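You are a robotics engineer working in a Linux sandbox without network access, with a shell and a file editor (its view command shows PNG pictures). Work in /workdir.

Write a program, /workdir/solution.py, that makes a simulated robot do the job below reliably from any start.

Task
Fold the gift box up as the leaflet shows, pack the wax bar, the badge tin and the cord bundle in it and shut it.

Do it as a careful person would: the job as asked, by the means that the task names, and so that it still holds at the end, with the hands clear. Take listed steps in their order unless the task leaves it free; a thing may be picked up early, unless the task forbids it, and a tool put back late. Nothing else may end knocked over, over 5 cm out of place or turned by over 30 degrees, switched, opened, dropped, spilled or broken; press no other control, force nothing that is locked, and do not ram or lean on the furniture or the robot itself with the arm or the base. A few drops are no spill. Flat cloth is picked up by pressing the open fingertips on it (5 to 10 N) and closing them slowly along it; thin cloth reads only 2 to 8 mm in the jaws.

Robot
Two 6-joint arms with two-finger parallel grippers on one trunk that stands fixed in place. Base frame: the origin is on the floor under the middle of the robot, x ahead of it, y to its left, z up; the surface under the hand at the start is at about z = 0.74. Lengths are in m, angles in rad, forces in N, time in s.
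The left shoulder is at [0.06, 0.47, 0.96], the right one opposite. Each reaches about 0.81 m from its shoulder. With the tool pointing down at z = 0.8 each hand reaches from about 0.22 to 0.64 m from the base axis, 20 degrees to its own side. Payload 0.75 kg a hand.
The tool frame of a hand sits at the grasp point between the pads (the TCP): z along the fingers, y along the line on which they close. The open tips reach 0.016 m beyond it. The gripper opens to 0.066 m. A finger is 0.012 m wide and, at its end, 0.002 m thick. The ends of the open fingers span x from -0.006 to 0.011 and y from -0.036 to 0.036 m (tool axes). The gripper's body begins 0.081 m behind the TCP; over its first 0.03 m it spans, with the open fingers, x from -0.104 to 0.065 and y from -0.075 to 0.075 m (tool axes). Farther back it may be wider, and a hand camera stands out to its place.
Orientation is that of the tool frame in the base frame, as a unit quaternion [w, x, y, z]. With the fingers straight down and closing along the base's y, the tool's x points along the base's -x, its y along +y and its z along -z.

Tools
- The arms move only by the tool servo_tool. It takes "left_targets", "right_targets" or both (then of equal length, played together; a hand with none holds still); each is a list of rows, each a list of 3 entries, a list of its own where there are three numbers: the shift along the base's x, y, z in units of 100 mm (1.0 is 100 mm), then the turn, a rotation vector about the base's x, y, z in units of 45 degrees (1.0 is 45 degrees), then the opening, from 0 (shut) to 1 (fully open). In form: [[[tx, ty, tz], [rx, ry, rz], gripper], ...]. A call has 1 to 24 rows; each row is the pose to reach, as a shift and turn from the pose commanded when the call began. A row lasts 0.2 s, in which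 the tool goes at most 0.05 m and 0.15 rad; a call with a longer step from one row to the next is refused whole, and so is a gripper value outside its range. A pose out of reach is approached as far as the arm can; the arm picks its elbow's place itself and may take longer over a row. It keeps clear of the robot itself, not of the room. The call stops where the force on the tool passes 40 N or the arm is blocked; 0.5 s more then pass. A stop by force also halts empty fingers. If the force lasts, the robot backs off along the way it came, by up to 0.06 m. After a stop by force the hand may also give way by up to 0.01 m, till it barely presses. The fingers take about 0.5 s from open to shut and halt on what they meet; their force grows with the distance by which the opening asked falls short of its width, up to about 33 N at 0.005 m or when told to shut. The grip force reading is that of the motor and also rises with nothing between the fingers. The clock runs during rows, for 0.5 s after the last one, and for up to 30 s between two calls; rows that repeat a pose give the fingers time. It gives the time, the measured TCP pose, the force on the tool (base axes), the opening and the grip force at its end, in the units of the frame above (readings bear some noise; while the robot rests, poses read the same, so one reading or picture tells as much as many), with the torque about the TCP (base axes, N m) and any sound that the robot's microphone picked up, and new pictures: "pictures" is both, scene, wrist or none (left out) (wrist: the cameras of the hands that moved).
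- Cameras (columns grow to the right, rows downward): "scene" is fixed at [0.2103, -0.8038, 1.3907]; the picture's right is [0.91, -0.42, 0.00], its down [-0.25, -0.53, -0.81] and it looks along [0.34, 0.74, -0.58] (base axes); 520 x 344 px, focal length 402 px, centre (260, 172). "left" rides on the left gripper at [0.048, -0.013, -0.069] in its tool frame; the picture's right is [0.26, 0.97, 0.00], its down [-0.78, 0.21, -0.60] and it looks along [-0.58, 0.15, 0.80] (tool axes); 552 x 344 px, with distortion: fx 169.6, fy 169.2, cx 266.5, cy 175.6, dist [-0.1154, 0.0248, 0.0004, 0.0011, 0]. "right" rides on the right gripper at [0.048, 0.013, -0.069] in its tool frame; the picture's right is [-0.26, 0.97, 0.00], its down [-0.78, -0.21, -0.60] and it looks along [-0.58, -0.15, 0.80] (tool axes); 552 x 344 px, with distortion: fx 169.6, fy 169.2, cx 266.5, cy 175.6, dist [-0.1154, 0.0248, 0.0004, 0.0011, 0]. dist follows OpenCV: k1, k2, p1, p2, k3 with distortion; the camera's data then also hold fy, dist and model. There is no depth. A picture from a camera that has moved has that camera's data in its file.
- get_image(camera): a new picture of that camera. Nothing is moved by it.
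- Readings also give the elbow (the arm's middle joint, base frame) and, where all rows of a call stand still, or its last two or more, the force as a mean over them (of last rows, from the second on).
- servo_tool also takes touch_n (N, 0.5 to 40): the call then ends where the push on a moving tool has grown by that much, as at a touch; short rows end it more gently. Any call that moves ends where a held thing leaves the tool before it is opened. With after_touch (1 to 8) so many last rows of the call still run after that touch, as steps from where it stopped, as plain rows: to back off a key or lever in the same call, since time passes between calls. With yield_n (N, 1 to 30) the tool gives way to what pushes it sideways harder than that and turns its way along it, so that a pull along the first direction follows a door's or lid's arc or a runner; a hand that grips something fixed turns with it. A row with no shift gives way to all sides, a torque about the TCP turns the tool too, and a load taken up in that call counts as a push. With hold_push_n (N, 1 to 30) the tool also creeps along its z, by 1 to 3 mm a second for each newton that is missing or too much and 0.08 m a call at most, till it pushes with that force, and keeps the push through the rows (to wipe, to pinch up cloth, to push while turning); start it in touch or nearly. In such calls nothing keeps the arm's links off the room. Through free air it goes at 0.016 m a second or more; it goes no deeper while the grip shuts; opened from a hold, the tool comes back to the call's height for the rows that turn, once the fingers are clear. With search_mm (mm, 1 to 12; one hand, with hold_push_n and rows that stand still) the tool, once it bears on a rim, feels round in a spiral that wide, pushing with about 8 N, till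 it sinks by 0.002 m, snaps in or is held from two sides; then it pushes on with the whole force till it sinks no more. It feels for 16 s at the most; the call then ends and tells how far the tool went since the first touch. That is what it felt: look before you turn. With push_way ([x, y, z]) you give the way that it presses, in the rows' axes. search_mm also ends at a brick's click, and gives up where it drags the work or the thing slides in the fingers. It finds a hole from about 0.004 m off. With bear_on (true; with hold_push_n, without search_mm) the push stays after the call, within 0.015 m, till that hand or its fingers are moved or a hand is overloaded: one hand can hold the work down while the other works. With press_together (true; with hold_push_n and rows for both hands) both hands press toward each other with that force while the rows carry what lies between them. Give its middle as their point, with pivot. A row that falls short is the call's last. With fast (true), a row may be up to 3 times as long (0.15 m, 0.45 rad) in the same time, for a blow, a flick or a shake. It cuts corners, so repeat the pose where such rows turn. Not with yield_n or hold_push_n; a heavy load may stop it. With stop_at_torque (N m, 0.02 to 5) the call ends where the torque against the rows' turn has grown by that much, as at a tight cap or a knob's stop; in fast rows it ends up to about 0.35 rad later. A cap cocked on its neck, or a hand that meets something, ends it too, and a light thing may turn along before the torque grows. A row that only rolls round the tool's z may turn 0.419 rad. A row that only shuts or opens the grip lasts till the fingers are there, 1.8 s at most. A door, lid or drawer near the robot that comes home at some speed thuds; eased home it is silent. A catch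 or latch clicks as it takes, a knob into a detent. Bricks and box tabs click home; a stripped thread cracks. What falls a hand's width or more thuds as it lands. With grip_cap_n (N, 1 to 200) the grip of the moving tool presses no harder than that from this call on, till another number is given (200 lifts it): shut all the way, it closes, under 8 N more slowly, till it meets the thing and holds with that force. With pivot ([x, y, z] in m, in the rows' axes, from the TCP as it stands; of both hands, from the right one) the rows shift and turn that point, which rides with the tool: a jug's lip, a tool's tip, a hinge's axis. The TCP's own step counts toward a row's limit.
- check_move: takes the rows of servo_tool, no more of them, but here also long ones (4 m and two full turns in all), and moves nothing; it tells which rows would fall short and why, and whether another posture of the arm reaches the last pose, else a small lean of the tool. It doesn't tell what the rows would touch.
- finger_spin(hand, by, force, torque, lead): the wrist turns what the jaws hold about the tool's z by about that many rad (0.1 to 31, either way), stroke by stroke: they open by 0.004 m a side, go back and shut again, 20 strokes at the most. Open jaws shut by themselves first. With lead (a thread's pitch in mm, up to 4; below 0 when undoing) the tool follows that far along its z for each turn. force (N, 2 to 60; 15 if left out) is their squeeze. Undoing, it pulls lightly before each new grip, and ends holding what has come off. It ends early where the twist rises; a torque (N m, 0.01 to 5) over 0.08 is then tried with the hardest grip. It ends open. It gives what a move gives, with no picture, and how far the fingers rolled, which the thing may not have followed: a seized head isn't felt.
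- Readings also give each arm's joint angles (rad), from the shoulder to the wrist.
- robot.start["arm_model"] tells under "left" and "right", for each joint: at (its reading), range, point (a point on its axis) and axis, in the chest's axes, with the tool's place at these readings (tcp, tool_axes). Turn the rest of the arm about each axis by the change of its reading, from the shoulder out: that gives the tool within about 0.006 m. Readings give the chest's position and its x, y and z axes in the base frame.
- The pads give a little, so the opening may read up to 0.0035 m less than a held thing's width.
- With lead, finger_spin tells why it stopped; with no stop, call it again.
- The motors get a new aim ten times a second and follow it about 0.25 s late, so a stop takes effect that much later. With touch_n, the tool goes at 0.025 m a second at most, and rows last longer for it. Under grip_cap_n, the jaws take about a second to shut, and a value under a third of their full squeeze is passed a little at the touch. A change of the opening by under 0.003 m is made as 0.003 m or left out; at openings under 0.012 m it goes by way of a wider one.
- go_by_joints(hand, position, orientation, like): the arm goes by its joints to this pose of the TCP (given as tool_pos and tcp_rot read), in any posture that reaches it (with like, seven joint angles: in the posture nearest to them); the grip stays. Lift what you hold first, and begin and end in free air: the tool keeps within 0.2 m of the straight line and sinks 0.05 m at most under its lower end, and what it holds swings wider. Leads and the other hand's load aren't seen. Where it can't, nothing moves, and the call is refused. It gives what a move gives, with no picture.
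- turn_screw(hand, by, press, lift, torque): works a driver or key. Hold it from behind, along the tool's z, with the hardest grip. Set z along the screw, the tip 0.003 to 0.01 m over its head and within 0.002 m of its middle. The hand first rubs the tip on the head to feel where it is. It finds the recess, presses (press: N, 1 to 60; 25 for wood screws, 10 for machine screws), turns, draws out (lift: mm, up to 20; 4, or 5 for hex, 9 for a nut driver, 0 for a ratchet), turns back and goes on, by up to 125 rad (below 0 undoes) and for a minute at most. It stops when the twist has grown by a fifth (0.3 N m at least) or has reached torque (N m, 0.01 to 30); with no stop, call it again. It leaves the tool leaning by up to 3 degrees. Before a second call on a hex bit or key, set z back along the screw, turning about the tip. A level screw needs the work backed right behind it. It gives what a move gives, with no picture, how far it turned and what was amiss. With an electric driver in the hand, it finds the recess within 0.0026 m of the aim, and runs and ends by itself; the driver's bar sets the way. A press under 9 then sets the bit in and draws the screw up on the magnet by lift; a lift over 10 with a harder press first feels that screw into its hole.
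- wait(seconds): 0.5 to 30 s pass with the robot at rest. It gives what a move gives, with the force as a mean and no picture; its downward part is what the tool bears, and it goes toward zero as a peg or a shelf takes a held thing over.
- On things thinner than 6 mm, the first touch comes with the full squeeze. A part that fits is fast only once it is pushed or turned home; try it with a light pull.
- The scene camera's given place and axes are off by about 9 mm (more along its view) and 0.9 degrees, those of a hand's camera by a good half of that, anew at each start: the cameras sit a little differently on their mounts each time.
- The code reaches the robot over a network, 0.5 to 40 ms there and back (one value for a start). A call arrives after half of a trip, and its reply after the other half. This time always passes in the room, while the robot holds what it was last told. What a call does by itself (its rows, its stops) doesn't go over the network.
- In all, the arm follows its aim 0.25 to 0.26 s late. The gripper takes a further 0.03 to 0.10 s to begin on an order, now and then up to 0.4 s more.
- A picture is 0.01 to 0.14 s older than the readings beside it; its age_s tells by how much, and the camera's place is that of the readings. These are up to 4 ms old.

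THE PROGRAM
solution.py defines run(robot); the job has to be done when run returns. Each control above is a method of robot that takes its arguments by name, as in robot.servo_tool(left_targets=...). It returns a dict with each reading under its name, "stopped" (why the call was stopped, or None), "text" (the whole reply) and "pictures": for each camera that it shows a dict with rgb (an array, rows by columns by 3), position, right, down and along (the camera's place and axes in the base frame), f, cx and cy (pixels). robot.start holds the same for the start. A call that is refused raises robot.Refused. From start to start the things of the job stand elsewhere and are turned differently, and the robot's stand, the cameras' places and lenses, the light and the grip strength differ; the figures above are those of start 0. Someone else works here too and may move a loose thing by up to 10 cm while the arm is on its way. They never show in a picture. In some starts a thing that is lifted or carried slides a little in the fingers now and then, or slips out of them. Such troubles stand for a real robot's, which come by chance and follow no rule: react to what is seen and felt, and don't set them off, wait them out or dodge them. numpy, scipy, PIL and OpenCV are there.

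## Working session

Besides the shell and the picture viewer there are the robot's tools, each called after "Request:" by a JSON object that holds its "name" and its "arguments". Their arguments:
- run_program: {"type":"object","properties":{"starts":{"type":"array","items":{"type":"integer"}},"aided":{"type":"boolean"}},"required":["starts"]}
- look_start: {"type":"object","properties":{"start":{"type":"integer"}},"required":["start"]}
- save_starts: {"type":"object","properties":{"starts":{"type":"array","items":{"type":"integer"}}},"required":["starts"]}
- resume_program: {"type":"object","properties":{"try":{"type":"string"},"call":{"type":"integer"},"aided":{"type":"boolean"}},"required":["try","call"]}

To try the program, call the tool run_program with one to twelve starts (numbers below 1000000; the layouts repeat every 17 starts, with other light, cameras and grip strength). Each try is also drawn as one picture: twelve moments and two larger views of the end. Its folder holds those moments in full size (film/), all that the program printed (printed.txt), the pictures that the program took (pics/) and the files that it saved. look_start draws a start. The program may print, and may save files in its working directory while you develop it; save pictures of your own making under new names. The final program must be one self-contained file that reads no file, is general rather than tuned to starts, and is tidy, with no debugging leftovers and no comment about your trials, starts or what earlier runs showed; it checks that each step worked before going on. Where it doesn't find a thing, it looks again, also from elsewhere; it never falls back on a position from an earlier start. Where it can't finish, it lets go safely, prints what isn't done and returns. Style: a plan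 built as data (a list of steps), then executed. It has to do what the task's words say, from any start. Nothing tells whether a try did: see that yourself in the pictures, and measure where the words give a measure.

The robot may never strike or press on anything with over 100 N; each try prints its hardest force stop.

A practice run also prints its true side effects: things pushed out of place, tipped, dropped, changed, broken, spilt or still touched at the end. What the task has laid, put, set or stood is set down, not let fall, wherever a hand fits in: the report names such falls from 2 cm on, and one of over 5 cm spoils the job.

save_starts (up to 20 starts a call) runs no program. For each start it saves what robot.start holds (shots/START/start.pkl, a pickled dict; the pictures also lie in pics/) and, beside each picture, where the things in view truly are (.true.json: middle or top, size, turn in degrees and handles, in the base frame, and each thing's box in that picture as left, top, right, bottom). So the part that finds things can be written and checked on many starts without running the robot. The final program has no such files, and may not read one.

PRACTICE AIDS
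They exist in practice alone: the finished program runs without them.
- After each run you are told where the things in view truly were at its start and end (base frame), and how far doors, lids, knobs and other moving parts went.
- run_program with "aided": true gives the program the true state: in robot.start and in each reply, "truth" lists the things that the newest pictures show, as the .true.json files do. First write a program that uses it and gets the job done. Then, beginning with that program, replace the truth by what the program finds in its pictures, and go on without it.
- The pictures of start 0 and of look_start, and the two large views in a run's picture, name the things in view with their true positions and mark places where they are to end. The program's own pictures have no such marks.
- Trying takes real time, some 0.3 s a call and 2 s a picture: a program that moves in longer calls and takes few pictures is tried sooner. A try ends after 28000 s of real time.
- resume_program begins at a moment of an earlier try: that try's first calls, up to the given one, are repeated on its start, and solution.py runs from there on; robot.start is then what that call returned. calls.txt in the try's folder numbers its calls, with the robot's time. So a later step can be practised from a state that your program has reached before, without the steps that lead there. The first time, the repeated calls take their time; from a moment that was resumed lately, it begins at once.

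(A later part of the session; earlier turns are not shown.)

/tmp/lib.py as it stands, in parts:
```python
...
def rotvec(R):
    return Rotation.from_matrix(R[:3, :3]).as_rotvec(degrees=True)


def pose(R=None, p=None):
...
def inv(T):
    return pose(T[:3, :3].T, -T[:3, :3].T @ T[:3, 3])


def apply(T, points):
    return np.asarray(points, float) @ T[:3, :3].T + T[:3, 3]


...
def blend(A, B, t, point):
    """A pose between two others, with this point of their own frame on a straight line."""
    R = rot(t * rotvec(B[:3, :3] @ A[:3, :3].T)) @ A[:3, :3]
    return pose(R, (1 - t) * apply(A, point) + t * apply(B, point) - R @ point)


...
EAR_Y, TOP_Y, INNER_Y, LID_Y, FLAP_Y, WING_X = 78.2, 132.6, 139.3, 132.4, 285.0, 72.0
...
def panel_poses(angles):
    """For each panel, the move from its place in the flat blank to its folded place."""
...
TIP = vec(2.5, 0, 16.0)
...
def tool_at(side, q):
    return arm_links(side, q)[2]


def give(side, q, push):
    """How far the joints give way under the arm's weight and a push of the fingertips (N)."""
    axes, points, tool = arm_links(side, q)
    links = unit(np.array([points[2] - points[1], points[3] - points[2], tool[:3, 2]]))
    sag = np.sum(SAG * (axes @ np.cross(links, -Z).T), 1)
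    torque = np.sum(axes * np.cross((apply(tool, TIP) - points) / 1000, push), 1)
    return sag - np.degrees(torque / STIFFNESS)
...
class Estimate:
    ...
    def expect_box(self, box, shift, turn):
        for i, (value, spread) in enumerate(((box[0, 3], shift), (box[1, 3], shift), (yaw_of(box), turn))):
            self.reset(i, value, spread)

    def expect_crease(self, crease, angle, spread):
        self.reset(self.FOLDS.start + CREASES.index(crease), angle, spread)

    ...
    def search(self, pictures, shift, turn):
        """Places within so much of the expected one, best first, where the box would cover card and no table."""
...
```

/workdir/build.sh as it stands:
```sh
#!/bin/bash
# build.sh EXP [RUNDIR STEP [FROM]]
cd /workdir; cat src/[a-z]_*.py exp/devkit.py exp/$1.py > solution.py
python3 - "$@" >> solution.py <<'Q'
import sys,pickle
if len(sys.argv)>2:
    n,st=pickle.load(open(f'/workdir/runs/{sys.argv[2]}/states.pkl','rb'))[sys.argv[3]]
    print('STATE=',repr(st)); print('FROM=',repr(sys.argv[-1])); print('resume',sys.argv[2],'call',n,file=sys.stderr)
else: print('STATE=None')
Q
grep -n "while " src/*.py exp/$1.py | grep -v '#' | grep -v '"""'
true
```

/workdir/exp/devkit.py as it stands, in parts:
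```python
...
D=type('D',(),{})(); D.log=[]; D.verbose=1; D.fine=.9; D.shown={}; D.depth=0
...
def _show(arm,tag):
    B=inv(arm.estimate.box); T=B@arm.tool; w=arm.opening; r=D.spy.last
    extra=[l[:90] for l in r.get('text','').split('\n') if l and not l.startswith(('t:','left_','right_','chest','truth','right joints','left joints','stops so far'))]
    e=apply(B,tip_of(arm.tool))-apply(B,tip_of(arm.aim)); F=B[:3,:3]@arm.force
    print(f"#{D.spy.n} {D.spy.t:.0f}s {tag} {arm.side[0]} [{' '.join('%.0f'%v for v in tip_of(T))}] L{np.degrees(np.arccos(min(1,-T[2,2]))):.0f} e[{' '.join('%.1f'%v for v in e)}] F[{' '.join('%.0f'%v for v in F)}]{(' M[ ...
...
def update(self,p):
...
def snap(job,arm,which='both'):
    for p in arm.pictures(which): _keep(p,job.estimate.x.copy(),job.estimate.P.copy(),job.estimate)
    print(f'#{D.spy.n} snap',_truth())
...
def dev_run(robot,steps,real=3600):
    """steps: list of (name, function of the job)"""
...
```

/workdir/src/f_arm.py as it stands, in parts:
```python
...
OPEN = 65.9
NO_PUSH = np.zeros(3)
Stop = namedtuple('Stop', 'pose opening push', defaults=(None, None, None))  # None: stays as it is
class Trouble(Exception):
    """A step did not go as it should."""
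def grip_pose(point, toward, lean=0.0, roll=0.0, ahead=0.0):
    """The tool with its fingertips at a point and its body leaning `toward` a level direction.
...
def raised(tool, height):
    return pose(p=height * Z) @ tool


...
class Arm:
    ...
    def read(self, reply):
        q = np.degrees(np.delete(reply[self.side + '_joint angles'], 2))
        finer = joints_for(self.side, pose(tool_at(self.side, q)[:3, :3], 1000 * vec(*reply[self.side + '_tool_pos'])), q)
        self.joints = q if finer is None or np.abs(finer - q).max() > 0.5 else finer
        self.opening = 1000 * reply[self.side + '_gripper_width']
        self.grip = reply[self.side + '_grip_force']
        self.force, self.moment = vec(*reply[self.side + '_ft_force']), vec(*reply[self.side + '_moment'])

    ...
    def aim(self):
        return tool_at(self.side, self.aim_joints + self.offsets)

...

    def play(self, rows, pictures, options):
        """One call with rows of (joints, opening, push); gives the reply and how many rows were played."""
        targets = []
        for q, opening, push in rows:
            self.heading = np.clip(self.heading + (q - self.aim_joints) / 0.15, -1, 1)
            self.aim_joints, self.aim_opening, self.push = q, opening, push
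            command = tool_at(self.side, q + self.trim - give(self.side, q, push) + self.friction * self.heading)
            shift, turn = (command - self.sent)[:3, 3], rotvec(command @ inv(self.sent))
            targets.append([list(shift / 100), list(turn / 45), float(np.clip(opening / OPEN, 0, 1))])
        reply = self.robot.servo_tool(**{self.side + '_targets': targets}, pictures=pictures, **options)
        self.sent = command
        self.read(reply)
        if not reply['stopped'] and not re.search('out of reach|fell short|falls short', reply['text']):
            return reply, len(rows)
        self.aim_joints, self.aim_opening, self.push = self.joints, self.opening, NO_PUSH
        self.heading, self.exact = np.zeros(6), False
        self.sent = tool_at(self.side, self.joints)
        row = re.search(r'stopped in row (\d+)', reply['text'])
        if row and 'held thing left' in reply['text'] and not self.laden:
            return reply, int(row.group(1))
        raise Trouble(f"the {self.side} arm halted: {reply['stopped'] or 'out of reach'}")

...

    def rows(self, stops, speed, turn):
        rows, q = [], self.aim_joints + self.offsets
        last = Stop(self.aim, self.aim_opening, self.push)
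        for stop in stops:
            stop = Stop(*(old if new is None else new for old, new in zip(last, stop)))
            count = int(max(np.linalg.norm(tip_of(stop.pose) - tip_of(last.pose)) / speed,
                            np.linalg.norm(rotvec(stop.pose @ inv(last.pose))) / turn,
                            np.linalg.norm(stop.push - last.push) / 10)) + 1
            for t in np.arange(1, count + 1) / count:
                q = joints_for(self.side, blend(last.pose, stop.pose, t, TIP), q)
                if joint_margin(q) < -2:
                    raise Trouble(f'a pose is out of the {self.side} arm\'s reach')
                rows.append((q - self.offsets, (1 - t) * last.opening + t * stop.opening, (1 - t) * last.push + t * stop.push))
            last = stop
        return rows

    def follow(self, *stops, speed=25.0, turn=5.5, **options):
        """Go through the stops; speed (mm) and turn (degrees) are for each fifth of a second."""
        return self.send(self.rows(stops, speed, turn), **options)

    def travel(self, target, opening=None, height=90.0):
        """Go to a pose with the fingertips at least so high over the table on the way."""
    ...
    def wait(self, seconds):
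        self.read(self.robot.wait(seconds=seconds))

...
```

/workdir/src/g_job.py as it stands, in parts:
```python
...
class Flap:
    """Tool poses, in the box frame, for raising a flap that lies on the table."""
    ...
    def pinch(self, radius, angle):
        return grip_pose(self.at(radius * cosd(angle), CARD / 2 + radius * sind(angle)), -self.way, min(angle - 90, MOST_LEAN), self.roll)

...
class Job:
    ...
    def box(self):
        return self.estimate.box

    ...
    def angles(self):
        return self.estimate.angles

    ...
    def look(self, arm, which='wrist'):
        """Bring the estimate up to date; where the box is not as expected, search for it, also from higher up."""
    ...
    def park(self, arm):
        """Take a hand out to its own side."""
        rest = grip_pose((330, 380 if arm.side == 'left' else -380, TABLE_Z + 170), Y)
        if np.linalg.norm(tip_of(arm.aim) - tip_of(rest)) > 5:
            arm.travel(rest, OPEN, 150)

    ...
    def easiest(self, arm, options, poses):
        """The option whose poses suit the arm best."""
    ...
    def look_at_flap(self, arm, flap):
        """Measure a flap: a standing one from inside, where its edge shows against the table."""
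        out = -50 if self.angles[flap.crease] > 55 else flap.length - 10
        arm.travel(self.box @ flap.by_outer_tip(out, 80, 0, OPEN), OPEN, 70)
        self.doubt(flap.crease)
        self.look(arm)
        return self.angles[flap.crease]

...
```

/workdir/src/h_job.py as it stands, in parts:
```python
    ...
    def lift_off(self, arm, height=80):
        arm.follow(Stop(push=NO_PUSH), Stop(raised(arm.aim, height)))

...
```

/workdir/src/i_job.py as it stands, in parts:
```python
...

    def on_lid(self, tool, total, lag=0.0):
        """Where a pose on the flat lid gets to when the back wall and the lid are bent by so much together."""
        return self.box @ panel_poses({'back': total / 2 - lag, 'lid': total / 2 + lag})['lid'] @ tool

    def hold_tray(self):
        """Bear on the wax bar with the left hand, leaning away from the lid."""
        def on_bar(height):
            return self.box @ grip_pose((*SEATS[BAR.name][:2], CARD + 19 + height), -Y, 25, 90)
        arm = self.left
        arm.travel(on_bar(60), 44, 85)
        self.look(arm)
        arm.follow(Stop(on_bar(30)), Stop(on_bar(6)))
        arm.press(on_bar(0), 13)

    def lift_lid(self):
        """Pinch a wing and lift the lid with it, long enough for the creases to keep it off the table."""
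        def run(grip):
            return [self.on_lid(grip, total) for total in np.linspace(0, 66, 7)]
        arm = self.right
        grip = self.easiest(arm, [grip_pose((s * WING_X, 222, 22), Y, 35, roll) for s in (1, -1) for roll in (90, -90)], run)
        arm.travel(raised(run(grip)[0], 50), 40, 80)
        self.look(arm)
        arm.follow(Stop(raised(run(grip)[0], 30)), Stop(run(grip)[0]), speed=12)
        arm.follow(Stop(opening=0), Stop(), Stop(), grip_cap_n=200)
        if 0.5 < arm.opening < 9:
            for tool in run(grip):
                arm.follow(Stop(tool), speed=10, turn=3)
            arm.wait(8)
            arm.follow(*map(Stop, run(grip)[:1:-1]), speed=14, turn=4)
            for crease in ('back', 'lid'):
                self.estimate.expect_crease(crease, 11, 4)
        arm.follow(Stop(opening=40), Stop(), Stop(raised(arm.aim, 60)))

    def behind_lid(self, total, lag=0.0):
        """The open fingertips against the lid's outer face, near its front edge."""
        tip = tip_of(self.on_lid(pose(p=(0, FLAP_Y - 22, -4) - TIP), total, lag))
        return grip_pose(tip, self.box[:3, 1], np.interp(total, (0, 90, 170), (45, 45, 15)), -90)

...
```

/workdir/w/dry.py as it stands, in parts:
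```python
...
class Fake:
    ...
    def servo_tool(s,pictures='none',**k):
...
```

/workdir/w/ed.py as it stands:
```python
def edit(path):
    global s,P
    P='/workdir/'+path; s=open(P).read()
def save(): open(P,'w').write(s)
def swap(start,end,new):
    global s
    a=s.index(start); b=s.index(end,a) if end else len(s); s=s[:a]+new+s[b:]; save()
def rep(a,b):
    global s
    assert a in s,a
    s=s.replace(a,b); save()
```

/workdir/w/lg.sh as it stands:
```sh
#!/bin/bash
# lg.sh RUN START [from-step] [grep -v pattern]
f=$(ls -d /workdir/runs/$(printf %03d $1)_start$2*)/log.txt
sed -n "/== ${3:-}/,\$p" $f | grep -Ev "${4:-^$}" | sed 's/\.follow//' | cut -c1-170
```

```bash
cd /workdir && w/lg.sh 40 3 wing 'travel' | cut -c1-190
```

```text
== wing at call 674
#676 look r 66/1/2 moved[ 0.4 -0.1  0.2] err[-6.9 -3.5 -0.6] w-=76(75)
#677 1374s drag_box r [2 205 10] L0 e[1.5 0.5 1.1] F[-2 -1 2] w66.0/0 | 484,-82,-179 
#678 1375s drag_box.press r [2 205 2] L0 e[1.5 0.4 -0.7] F[-0 1 14] w66.0/0 | 484,-82,-179 
#679 1379s drag_box r [152 206 4] L1 e[5.7 5.2 0.5] F[-8 -2 8] w66.0/0 | 394,-89,164 
#680 1380s drag_box r [11 209 80] L1 e[-0.6 -1.0 1.2] F[1 -1 -3] w66.0/0 | 393,-90,163 
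#681 look s 274/-0/32 moved[ 46.5  -8.3 -17.7] err[-9.4 -0.4 -0.3] 
#681 look r 85/2/3 moved[ 2.7 -2.5 -0. ] err[-6.7 -2.9 -0.3] 
#683 look r 151/5/1 moved[-0.3 -0.2  0.1] err[-6.9 -3.1 -0.2] 
#684 1389s squash r [-79 210 33] L13 e[0.1 1.1 0.1] F[-2 -1 2] w39.9/0 | 393,-90,163 
#685 1390s squash r [-79 210 32] L13 e[0.6 0.8 -0.3] F[-1 -1 7] w1.8/30 | 392,-89,163 w-=76
#687 1397s squash r [-47 208 25] L41 e[2.7 -0.6 0.3] F[2 -1 12] w1.8/30 | 393,-90,163 w-=132
#688 1400s squash r [-33 210 15] L21 e[6.8 0.9 -3.7] F[1 1 0] w15.6/1 | 393,-87,160 w-=139
#689 1403s squash r [-24 212 11] L2 e[5.1 3.0 -4.1] F[3 4 6] w28.5/1 | 392,-87,159 w-=151
#690 1404s squash r [-24 212 11] L2 e[5.3 3.1 -4.4] F[3 3 6] w28.5/1 | 392,-87,159 w-=152
#691 1408s wait r [-24 212 11] L1 e[5.1 3.0 -4.4] F[1 3 6] w28.5/0 | 392,-87,159 
#692 1409s squash r [-24 212 11] L1 e[5.0 3.0 -4.4] F[2 2 6] w28.5/0 | 392,-87,159 
#693 1414s wait r [-25 212 11] L1 e[4.8 2.8 -4.5] F[2 2 5] w28.5/0 | 392,-87,159 
#694 1416s squash r [-58 208 33] L0 e[1.9 -1.2 -0.6] F[4 3 2] w28.5/0 | 391,-84,157 w-=90
#695 1418s squash r [-59 207 84] L0 e[0.7 -1.5 0.4] F[0 -0 -4] w40.5/0 | 391,-84,157 
#697 look r 156/1/6 moved[ 5.8  5.  -6.1] err[-6.8 -1.7 -0.4] w-=91(90)
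== topack at call 697
#699 look r 57/0/1 moved[-0.7  0.6  0.2] err[-7.4 -1.1 -0.2] 
#700 1425s carry_box r [-77 -0 27] L0 e[-0.0 -0.1 1.4] F[-1 -1 2] w50.4/0 | 391,-84,157 
#701 1426s carry_box r [-77 0 26] L0 e[-0.1 0.4 0.6] F[-3 -3 7] w1.8/30 | 391,-84,157 
#702 1428s carry_box r [-57 24 26] L0 e[0.5 -0.5 -0.2] F[-4 -8 -2] w1.8/31 | 358,-127,180 s-=90
#703 1430s carry_box r [-77 -0 80] L0 e[-0.0 -0.3 -1.6] F[-0 1 -4] w50.4/0 | 358,-127,180 
#704 look s 225/0/1 moved[ 0.3  2.8 -0.7] err[-7.7 -0.2 -0.7] 
#704 look r 59/0/1 moved[-0.9 -0.1 -0. ] err[-8.6 -0.3 -0.7] 
#706 look r 99/5/3 moved[1.7 0.4 0. ] err[-6.9  0.1 -0.7] be+=80(83)
#707 1438s drag_box r [3 -1 10] L0 e[3.1 -0.6 0.6] F[-0 -1 2] w65.4/0 | 358,-127,180 
#708 1439s drag_box.press r [3 -0 4] L0 e[3.1 -0.4 0.8] F[0 -0 18] w65.1/0 | 358,-127,180 
#709 1440s drag_box.press r [3 -0 4] L0 e[3.2 -0.1 0.9] F[2 2 15] w65.4/1 | 358,-127,180 
#710 1443s drag_box r [19 -143 5] L1 e[-7.5 0.6 2.2] F[2 11 11] w66.0/1 | 344,9,-178 
#711 1445s drag_box r [-8 -6 79] L0 e[-1.2 -0.6 -0.8] F[1 0 -4] w65.4/0 | 343,9,-178 
#712 look s 225/-0/1 moved[ 9.3 -1.2  2.3] err[-6.7  0.8 -0.4] 
#712 look r 107/5/1 moved[ 1.2  0.3 -0.1] err[-5.5  1.1 -0.5] be+=79(83)
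#714 look r 68/-0/5 moved[-0.1 -1.1  0.2] err[-5.6 -0.  -0.3] be+=79(83)
#715 1451s drag_box r [1 206 8] L0 e[1.2 0.9 -0.7] F[-0 -0 1] w65.4/0 | 343,9,-178 
#716 1452s drag_box.press r [1 206 3] L0 e[1.2 0.9 0.0] F[1 0 15] w65.7/0 | 343,9,-178 
#717 1454s drag_box r [11 171 4] L0 e[-6.2 2.4 0.6] F[1 8 13] w65.1/0 | 337,40,-179 
#718 1455s drag_box r [-4 202 80] L0 e[-0.3 0.3 1.6] F[-0 1 -4] w65.4/0 | 337,40,-179 
#719 look s 194/-0/1 moved[ 9.  -1.4 -1. ] err[-6.  -1.4 -0.3] be+=79(83)
#719 look r 71/0/2 moved[0.2 0.3 0.1] err[-5.8 -1.  -0.2] be+=79(83)
== cord at call 719
#723 spot cor miss 0.9 at 541,324,86 true 543,330,86 z749 tilt0
#725 spot cor miss 1.0 at 541,323,86 true 543,330,86 z749 tilt0
#726 1470s pick l [-214 -283 6] L0 e[0.2 -1.9 0.9] F[-1 0 2] w66.0/0 | 337,40,-179 
#727 1472s pick l [-213 -283 4] L0 e[0.8 -1.9 -0.8] F[-2 1 5] w44.1/17 | 337,40,-179 
#730 look s 189/1/0 moved[-0.   0.4 -0. ] err[-5.8 -0.6 -0.2] be+=79(83)
#730 look l 30/0/0 moved[ 0.1 -0.1 -0. ] err[-5.7 -0.7 -0.2] be+=79(83)
#733 1481s lower l [-22 34 8] L0 e[0.8 1.1 1.5] F[-1 -0 8] w44.1/18 | 337,40,-179 
#734 1484s lower l [-21 32 75] L0 e[1.5 -0.8 -2.4] F[-0 1 -2] w51.0/0 | 337,40,-179 
== bar at call 734
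#737 spot wax miss 1.5 at 443,319,89 true 445,323,-90 z749 tilt0
#739 spot wax miss 1.4 at 443,317,89 true 445,323,-90 z749 tilt0
#740 1494s pick l [-115 -277 5] L0 e[-0.2 -0.6 -0.2] F[-0 -0 2] w66.0/0 | 337,40,-179 
#741 1496s pick l [-115 -277 3] L0 e[0.7 -0.8 -1.7] F[-3 1 5] w39.3/18 | 337,40,-179 
#744 look s 188/1/0 moved[-0.   0.3 -0. ] err[-5.7 -0.4 -0.2] be+=79(83)
#744 look l 18/1/1 moved[ 0.2 -0.5 -0. ] err[-5.5 -1.  -0.2] be+=79(83)
#747 1508s lower l [14 -30 7] L0 e[1.8 0.2 -0.2] F[-1 1 4] w39.3/18 | 337,40,-179 
#748 1510s lower l [13 -30 75] L0 e[1.4 -0.3 -1.8] F[-0 -0 -3] w46.2/0 | 336,42,-179 
== tin at call 748
#751 spot bad miss 0.9 at 516,214,-79 true 520,219,-34 z749 tilt0
#753 spot bad miss 0.4 at 516,214,-43 true 520,219,-34 z749 tilt0
#754 1518s pick l [-186 -173 6] L0 e[1.0 -1.0 0.8] F[-1 1 2] w66.0/0 | 336,42,-179 
#755 1520s pick l [-185 -174 4] L0 e[1.5 -1.3 -0.6] F[-0 -1 5] w49.2/17 | 336,42,-179 
#758 look s 188/1/1 moved[-0.2  0.6 -0.2] err[-4.7 -2.3 -0.4] be+=79(83)
#758 look l 0/-0/0 blind moved[0. 0. 0.] err[-4.7 -2.3 -0.4] be+=79(83)
#761 1529s lower l [33 27 8] L0 e[2.5 -0.8 1.4] F[-0 2 9] w49.2/18 | 336,42,-179 
#762 1531s lower l [32 30 75] L0 e[0.5 1.9 -2.0] F[0 0 -3] w56.1/0 | 336,42,-179 
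== check at call 762
#765 spot wax miss 2.5 at 315,71,-0 true 321,71,1 z752 tilt0
[ 16.4 -31.8   4.1]
#765 spot bad miss 2.4 at 301,13,3 true 305,13,-20 z752 tilt0
[31.  26.7  4.1]
#765 spot cor miss 0.7 at 352,8,-89 true 359,9,-89 z752 tilt0
[-20.2  31.8   4.1]
== toshut at call 765
#769 look r 67/0/1 moved[-0.3  0.6 -0.1] err[-5.  -1.7 -0.5] be+=79(83)
#770 1547s drag_box r [1 205 12] L0 e[0.8 0.5 2.5] F[-2 -1 2] w65.4/0 | 336,42,-179 
#771 1549s drag_box.press r [2 206 3] L0 e[2.0 0.9 0.4] F[-2 0 13] w65.1/0 | 336,42,-179 
#772 1551s drag_box r [-8 281 3] L1 e[6.1 -0.5 0.3] F[-1 -8 9] w66.0/2 | 345,-20,-179 
#773 1552s drag_box r [7 212 79] L1 e[1.6 1.1 0.7] F[1 -0 -4] w65.4/0 | 344,-21,-179 
#774 look s 211/-0/1 moved[-5.7  8.7  0.2] err[-4.7 -0.3 -0.3] be+=79(83)
#774 look r 67/0/1 moved[-0.1 -1.1  0. ] err[-4.9 -1.4 -0.3] be+=79(83)
== hold at call 774
#776 look l 59/3/2 moved[0.1 0.3 0. ] err[-4.8 -1.1 -0.3] be+=80(83)
#777 1560s hold_tray l [11 -31 30] L25 e[-1.0 -1.4 1.8] F[-1 1 3] w44.1/0 | 344,-21,-179 
#778 1562s hold_tray.press l [12 -31 24] L25 e[0.1 -1.0 2.2] F[-1 0 16] w44.1/1 | 344,-21,-179 
== lift at call 778
#781 look r 102/1/1 moved[-0.7 -0.4 -0.2] err[-5.5 -1.5 -0.4] be+=80(83)
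#782 1569s lift_lid r [-70 225 21] L35 e[2.4 2.6 -1.2] F[4 2 3] w39.6/0 | 344,-21,-179 
#783 1571s lift_lid r [-72 224 21] L35 e[0.5 2.3 -1.3] F[3 -0 4] w1.8/30 | 344,-21,-179 
#784 1571s lift_lid r [-72 224 21] L35 e[0.4 2.3 -1.4] F[3 1 3] w1.8/30 | 344,-21,-179 
#785 1573s lift_lid r [-72 219 42] L24 e[0.5 3.0 -1.7] F[0 2 -4] w1.8/30 | 344,-21,-179 lid=6
#786 1574s lift_lid r [-72 210 62] L13 e[0.4 3.1 -1.3] F[2 2 -3] w1.8/30 | 344,-21,-179 lid=12
#787 1575s lift_lid r [-72 197 82] L2 e[0.5 2.7 0.4] F[6 6 1] w1.8/30 | 344,-21,-179 lid=16
#788 1577s lift_lid r [-72 182 99] L9 e[0.5 2.6 1.0] F[6 6 0] w1.8/30 | 344,-21,-179 lid=22
#789 1578s lift_lid r [-72 164 111] L20 e[0.3 3.0 0.5] F[6 8 0] w1.8/30 | 344,-21,-179 back=26 lid=29
#790 1580s lift_lid r [-72 145 120] L31 e[0.3 3.1 0.8] F[7 9 -0] w1.8/30 | 344,-21,-179 back=30 lid=35
#791 1588s wait r [-72 144 120] L31 e[0.1 2.2 1.0] F[5 6 0] w1.8/30 | 344,-21,-179 
#792 1591s lift_lid r [-72 209 62] L12 e[-0.1 2.6 -1.7] F[-5 -2 -2] w1.8/30 | 344,-21,-179 lid=14
#793 1593s lift_lid r [-72 207 121] L13 e[-0.2 0.2 -2.9] F[1 1 -4] w39.9/0 | 344,-21,-179 back=8
== swing at call 793
#797 look s 194/-0/0 moved[-0.   0.1  0. ] err[-5.5 -1.4 -0.4] be+=80(84)
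#797 look r 6/-0/0 blind moved[0. 0. 0.] err[-5.5 -1.4 -0.4] be+=80(84)
#798 1607s swing_lid r [3 263 15] L45 e[2.5 -0.0 -0.1] F[5 2 2] w65.7/0 | 344,-21,-179 
#799 1610s swing_lid r [2 247 76] L45 e[1.5 0.2 0.6] F[1 1 -4] w65.7/0 | 344,-21,-179 back=16 lid=20
#800 1612s swing_lid r [1 217 121] L45 e[1.0 1.3 1.1] F[1 1 -5] w65.7/0 | 344,-21,-179 back=24 lid=28
#801 1614s swing_lid r [1 175 152] L45 e[0.9 2.1 0.3] F[1 2 -3] w65.7/0 | 344,-21,-179 back=32 lid=38 be-=85
#802 1617s swing_lid r [1 126 167] L44 e[1.0 2.8 -1.3] F[3 5 1] w65.7/0 | 344,-21,-179 be+=86 back=48 lid=39 be-=87
#803 1619s swing_lid r [-1 72 166] L37 e[-1.0 1.2 -1.6] F[5 4 0] w65.7/0 | 344,-21,-179 be+=88 back=67 be-=88
#804 1626s wait r [-2 71 167] L38 e[-1.8 0.3 -0.7] F[4 3 0] w65.7/0 | 344,-21,-179 
#805 snap | 344,-21,-179 
#806 1628s lift_off l [12 -31 81] L25 e[0.4 -1.0 -1.1] F[-0 -1 -4] w44.1/0 | 344,-21,-179 
#809 snap | 344,-21,-179 
== shut at call 809
#810 1636s shut_lid r [-0 48 161] L33 e[-0.3 1.3 -0.6] F[5 5 0] w65.7/0 | 344,-21,-179 back=76
#811 1638s shut_lid r [-0 25 151] L30 e[-0.4 1.2 -0.2] F[4 5 1] w65.7/0 | 344,-21,-179 back=86 lid=38 be-=89
#812 1640s shut_lid r [-1 4 138] L26 e[-0.7 1.4 0.1] F[4 7 1] w65.7/0 | 344,-20,-179 back=90 lid=43
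#813 1642s shut_lid r [-1 -13 121] L22 e[-1.3 2.3 0.4] F[4 8 0] w65.7/0 | 345,-17,-179 lid=54
#814 1644s shut_lid r [-1 -22 111] L20 e[-1.4 2.0 -0.7] F[4 8 1] w65.7/0 | 345,-16,-179 lid=60
#815 1645s shut_lid r [-1 -28 101] L19 e[-1.3 2.0 -0.2] F[4 8 -0] w66.0/0 | 345,-16,-179 lid=66
#816 1646s shut_lid r [-1 -35 92] L17 e[-0.9 1.5 0.6] F[4 9 2] w65.7/0 | 345,-15,-179 lid=72
#817 1647s shut_lid r [-1 -40 80] L15 e[-1.0 1.9 0.2] F[5 8 1] w65.7/0 | 345,-15,-179 w+=90 lid=78
#818 1648s shut_lid r [-1 -44 70] L15 e[-1.1 2.1 1.1] F[5 8 2] w65.7/0 | 345,-15,-179 lid=83
#819 1650s shut_lid r [-1 -48 59] L15 e[-1.4 1.4 0.8] F[5 8 2] w65.7/0 | 345,-15,-179 lid=89
#820 snap | 345,-15,-179 
#821 1651s shut_lid r [-2 -49 56] L15 e[-1.8 0.1 -2.0] F[0 3 2] w65.7/0 | 345,-15,-179 lid=90
#822 1652s shut_lid r [-1 -47 52] L14 e[-0.6 2.4 -5.6] F[-2 -2 2] w65.7/0 | 345,-16,-179 lid=92
#823 1653s shut_lid r [-0 -47 52] L14 e[-0.5 2.3 -5.9] F[-0 -1 9] w65.7/0 | 345,-16,-179 
#824 1654s shut_lid r [-0 -47 52] L14 e[-0.5 2.3 -6.0] F[-4 -5 14] w65.7/0 | 345,-16,-179 
#825 1660s wait r [-0 -46 52] L14 e[-0.4 2.7 -6.1] F[-3 -5 15] w65.7/0 | 345,-16,-179 
#826 snap | 345,-16,-179 
#827 1662s shut_lid r [-1 -48 65] L15 e[-0.6 1.1 -2.7] F[-0 -0 -3] w65.7/0 | 345,-16,-179 back=89 lid=88
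#828 1665s shut_lid r [-1 -49 145] L15 e[-0.5 0.3 -3.1] F[-0 -1 -3] w65.7/0 | 345,-16,-179 back=83 lid=62
#829 1675s wait r [-1 -50 150] L15 e[-0.6 -1.4 1.8] F[-2 -1 -3] w65.7/0 | 345,-16,-179 back=50 lid=56 be-=87
#830 snap | 345,-16,-179 
END call 830 real 230s s+=90 be+=88 fe+=90 back=50 front=90 rim=80 inner=99 w+=90 s-=90 lid=56 be-=87 flap=98 w-=90 fe-=90
```

View /workdir/runs/040_start3/film.png

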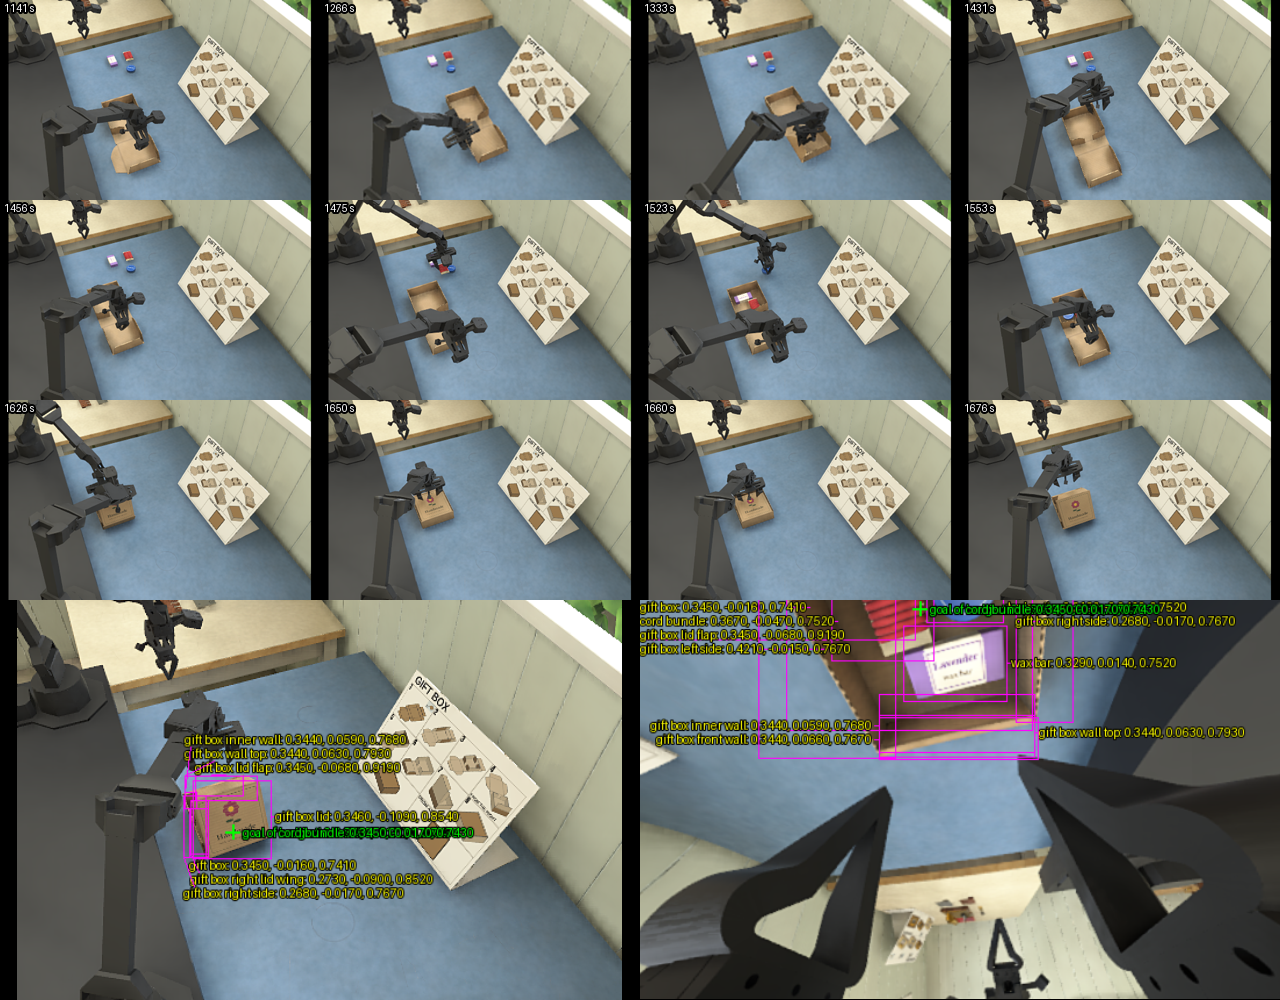

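```bash
cd /workdir && cat > /tmp/e.py <<'E'
exec(open('w/ed.py').read())
edit('src/f_arm.py')
swap("    def play(self, rows","    def rows(self",
'''    def targets(self, rows):
        """The servo's rows for rows of (joints, opening, push), which become the arm's aim."""
        targets, start = [], self.sent
        for q, opening, push in rows:
            self.heading = np.clip(self.heading + (q - self.aim_joints) / 0.15, -1, 1)
            self.aim_joints, self.aim_opening, self.push = q, opening, push
            self.sent = tool_at(self.side, q + self.trim - give(self.side, q, push) + self.friction * self.heading)
            shift, turn = (self.sent - start)[:3, 3], rotvec(self.sent @ inv(start))
            targets.append([list(shift / 100), list(turn / 45), float(np.clip(opening / OPEN, 0, 1))])
        return {self.side + '_targets': targets}

    def halted(self, reply):
        """Take in a reply; where the call did not run to its end, the aim becomes what the arm got to."""
        self.read(reply)
        if not reply['stopped'] and not re.search('out of reach|fell short|falls short', reply['text']):
            return False
        self.aim_joints, self.aim_opening, self.push = self.joints, self.opening, NO_PUSH
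        self.heading, self.exact = np.zeros(6), False
        self.sent = tool_at(self.side, self.joints)
        return True

    def send(self, rows, pictures='none', **options):
        """Play rows, call after call. Card that leaves the fingers is no reason to stop, a carried item is."""
        for _ in range(len(rows) // 24 + 6):
            reply = self.robot.servo_tool(**self.targets(rows[:24]), pictures=pictures, **options)
            if self.halted(reply):
                row = re.search(r'stopped in row (\\d+)', reply['text'])
                if self.laden or not row or 'held thing left' not in reply['text']:
                    break
                rows = rows[int(row.group(1)):]
                rows[:1] = self.rows([Stop(tool_at(self.side, q + self.offsets), *rest) for q, *rest in rows[:1]], 10, 3)
            else:
                rows = rows[24:]
            if not rows:
                return reply
        raise Trouble(f"the {self.side} arm halted: {reply['stopped'] or 'out of reach'}")

''')
edit('src/i_job.py')
swap("    def on_lid(","    def hold_tray",
'''    def on_lid(self, tool, back, lid):
        """Where a pose on the flat lid gets to when the back wall and the lid are bent."""
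        return self.box @ panel_poses({'back': back, 'lid': lid})['lid'] @ tool

    def together(self, pairs):
        """Move both hands at once through pairs of stops, left and right, one pair to a row."""
        targets = {}
        for arm, stops in zip((self.left, self.right), zip(*pairs)):
            targets.update(arm.targets(arm.rows(stops, np.inf, np.inf)))
        reply = self.robot.servo_tool(**targets, pictures='none')
        if self.left.halted(reply) | self.right.halted(reply):
            raise Trouble('the arms halted')

''')
rep("self.on_lid(grip, total) for total in np.linspace(0, 66, 7)","self.on_lid(grip, angle, angle) for angle in np.linspace(0, 33, 7)")
rep("""            for tool in run(grip):
                arm.follow(Stop(tool), speed=10, turn=3)
""","""            arm.follow(*map(Stop, run(grip)[1:]), speed=10, turn=3)
""")
swap("    def behind_lid(",None,
'''    def behind_lid(self, total, push=None):
        """The open fingertips against the lid's outer face, with the back wall and the lid bent by so much in all."""
        lid = np.interp(total, (0, 78, 129, 180), (0, 39, 39, 90))
        spot = pose(p=(0, LID_Y + np.interp(total, (55, 100), (130, 95)), -4))
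        lean = np.interp(total, (90, 170), (45, 20))
        return Stop(grip_pose(self.on_lid(spot, total - lid, lid)[:3, 3], self.box[:3, 1], lean, -90), push=push)

    def before_flap(self, lid, flap, off=0.0):
        """The left fingertips at the flap's outer face."""
        spot = apply(panel_poses({'back': 90, 'lid': lid, 'flap': flap})['flap'], (0, FLAP_Y + 26, 0))
        return Stop(self.box @ grip_pose(spot - (0, 3 + off, 3.7), -Y, 50, 90))

    def swing_lid(self):
        arm = self.right
        start = self.behind_lid(7).pose
        back = pose(p=50 * self.box[:3, 1]) @ start
        arm.travel(raised(back, 50), OPEN, 130)
        arm.follow(Stop(back), Stop(start), speed=12)
        for a in range(10, 110, 35):
            arm.follow(*(self.behind_lid(total) for total in range(a, a + 36, 5)), speed=10)
        arm.wait(6)
        self.lift_off(self.left, 50)
        self.left.follow(Stop(self.before_flap(66, 70, 65).pose, OPEN))
        for total in (125, 135, 145, 156):
            arm.follow(self.behind_lid(total), speed=5)

    def tuck_flap(self):
        left, right = self.left, self.right
        for crease, angle, spread in (('back', 90, 0.5), ('lid', 66, 3)):
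            self.estimate.expect_crease(crease, angle, spread)
        self.estimate.expect_box(self.box, 5, 1)
        self.look(left, 'both')
        lid, flap = self.angles['lid'], self.angles['flap']
        left.follow(self.before_flap(lid, flap, 12), self.before_flap(lid, flap, 2), speed=8)
        start = left.aim
        for t in (0.33, 0.67, 1):
            end = self.before_flap(lid - 2, 182 - lid).pose
            left.follow(Stop(blend(start, end, t, TIP), push=5 * t * self.box[:3, 1]), speed=3)
        snap(self, left)
        hold = right.aim @ inv(self.behind_lid(90 + lid).pose)
        for a in (0, 4, 8):
            self.together([(self.before_flap(b - 2, 182 - b), Stop(hold @ self.behind_lid(90 + b).pose)) for b in np.linspace(lid, 79, 13)[a + 1:a + 5]])
            _show(left, 'both'); _show(right, 'both')
        snap(self, left)
        left.follow(Stop(push=NO_PUSH), Stop(pose(p=-40 * self.box[:3, 1]) @ left.aim), speed=5)
        for total in (172, 176, 180):
            right.follow(Stop(hold @ self.behind_lid(total).pose), speed=4)

    def shut_lid(self):
        arm = self.right
        for force in (8, 16):
            arm.follow(Stop(push=-force * Z), Stop())
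        arm.wait(12)
        arm.follow(Stop(push=NO_PUSH), Stop(raised(arm.aim, 10)), speed=3)
        arm.follow(Stop(raised(arm.aim, 80)), speed=8)
        snap(self, arm)
        for _ in range(3):
            arm.wait(20)
        snap(self, arm)
''')
E
python3 /tmp/e.py; cat > exp/f8.py <<'E'
def s_unset(j):
    arm=j.right; j.park(j.left)
    flap=j.easiest(arm,[Flap('flap',r) for r in (0,180)],lambda f:[j.box@f.pinch(32,a) for a in (98,50)])
    j.look_at_flap(arm,flap)
    arm.follow(Stop(j.box@flap.pinch(65,95),40),Stop(j.box@flap.pinch(30,95)),speed=12); arm.follow(Stop(opening=0),Stop(),Stop())
    for a in (64,60,56,52,48):
        arm.follow(Stop(j.box@flap.pinch(30,a),0,-4*Z),turn=2); arm.wait(4); arm.follow(Stop(j.box@flap.pinch(30,72),36,NO_PUSH),Stop(),Stop())
        if D.spy.ang['flap']<73 or D.dry: break
    arm.follow(Stop(raised(arm.aim,60))); j.estimate.expect_crease('flap',D.spy.ang['flap'],3); j.look_at_flap(arm,flap)
STEPS=[('unset',s_unset),
 ('hold',lambda j:j.hold_tray()),('lift',lambda j:j.lift_lid()),('swing',lambda j:j.swing_lid()),('tuck',lambda j:j.tuck_flap()),('shut',lambda j:j.shut_lid()),
]
def run(robot): D.fine=.4; dev_run(robot,STEPS,3000)
E
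./build.sh f8 040_start3 hold unset;  timeout 280 python3 w/dry.py 3 | grep -E 'END|FAIL|close'
```

```text
END call 835 real 1s s+=90 be+=83 fe+=90 back=0 front=90 rim=80 inner=99 w+=90 s-=90 lid=-0 be-=84 flap=97 w-=90 fe-=90
close: {}resume 040_start3 call 774
```

Request:
{"name": "resume_program", "arguments": {"try": "040_start3", "call": 774, "aided": true}}

```text
start 3: the program ran to its end; ended at 1781 s after 72 calls; force stops 0; side effects: gift box lid is still touched; picture: runs/041_start3/film.png
truly, at the start (base frame, m): gift box middle [0.429, -0.108, 0.741], turned -167.0 degrees; wax bar middle [0.587, 0.271, 0.749], turned 76.0 degrees; gift box inside top [0.43, -0.11, 0.743], turned -167.0 degrees; badge tin middle [0.638, 0.165, 0.749], turned 11.0 degrees; cord bundle middle [0.559, 0.081, 0.749], turned -19.0 degrees; gift box right side middle [0.33, -0.13, 0.741], turned to -0.0 degrees (shut 90.0, open 0.0); gift box right back ear middle [0.353, -0.234, 0.741], turned to 0.0 degrees (shut 90.0, open 0.0); gift box right front ear middle [0.306, -0.025, 0.741], turned to -0.0 degrees (shut 90.0, open 0.0); gift box back wall middle [0.453, -0.213, 0.741], turned to -0.0 degrees (shut 90.0, open 0.0); gift box front wall middle [0.406, -0.003, 0.741], turned to -0.0 degrees (shut 90.0, open 0.0); gift box wall top middle [0.399, 0.025, 0.741], turned to -0.0 degrees (shut 90.0, open 0.0); gift box inner wall middle [0.393, 0.053, 0.741], turned to 0.0 degrees (shut 90.0, open 0.0); gift box right lid wing middle [0.386, -0.335, 0.741], turned to 0.0 degrees (shut 90.0, open 0.0); gift box left side middle [0.529, -0.086, 0.741], turned to -0.0 degrees (shut 90.0, open 0.0); gift box lid middle [0.475, -0.312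, 0.741], turned to 0.0 degrees (shut 90.0, open 0.0); gift box left back ear middle [0.552, -0.19, 0.741], turned to 0.0 degrees (shut 90.0, open 0.0)
truly, at the end (base frame, m): gift box middle [0.344, -0.021, 0.741], turned -180.0 degrees; wax bar middle [0.329, 0.01, 0.752], turned -180.0 degrees; gift box lid flap middle [0.344, 0.015, 0.878], turned to 92.4 degrees (shut 90.0, open 0.0); gift box wall top middle [0.343, 0.058, 0.793], turned to 79.9 degrees (shut 90.0, open 0.0); gift box front wall middle [0.343, 0.061, 0.767], turned to 89.5 degrees (shut 90.0, open 0.0); gift box inner wall middle [0.343, 0.054, 0.768], turned to 99.2 degrees (shut 90.0, open 0.0); gift box lid middle [0.344, -0.055, 0.843], turned to 58.4 degrees (shut 90.0, open 0.0); gift box left lid wing middle [0.416, -0.039, 0.831], turned to 89.8 degrees (shut 90.0, open 0.0); gift box right lid wing middle [0.272, -0.039, 0.831], turned to 89.5 degrees (shut 90.0, open 0.0); gift box right side middle [0.267, -0.021, 0.767], turned to 89.5 degrees (shut 90.0, open 0.0); gift box left side middle [0.42, -0.021, 0.767], turned to 89.7 degrees (shut 90.0, open 0.0); gift box back wall middle [0.344, -0.107, 0.767], turned to 79.6 degrees (shut 90.0, open 0.0)
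truly, parts that move: gift box right side turns from 90 (shut) to 0 (open) degrees: -0 at the start, -0 to 89.7 on the way, 89.5 at the end; gift box right back ear turns from 90 (shut) to 0 (open) degrees: 0 at the start, 0 to 90 on the way, 90 at the end; gift box right front ear turns from 90 (shut) to 0 (open) degrees: -0 at the start, -0 to 89.6 on the way, 89.6 at the end; gift box back wall turns from 90 (shut) to 0 (open) degrees: -0 at the start, -0.2 to 90.5 on the way, 79.6 at the end; gift box front wall turns from 90 (shut) to 0 (open) degrees: -0 at the start, -0 to 89.5 on the way, 89.5 at the end; gift box wall top turns from 90 (shut) to 0 (open) degrees: -0 at the start, -0 to 79.9 on the way, 79.9 at the end; gift box inner wall turns from 90 (shut) to 0 (open) degrees: 0 at the start, 0 to 99.2 on the way, 99.2 at the end; gift box right lid wing turns from 90 (shut) to 0 (open) degrees: 0 at the start, 0 to 90.4 on the way, 89.5 at the end
#846 snap | 344,-21,-180 
END call 846 real 208s s+=90 be+=90 fe+=90 back=80 front=90 rim=80 inner=99 w+=90 s-=90 lid=58 be-=90 flap=92 w-=90 fe-=90
```

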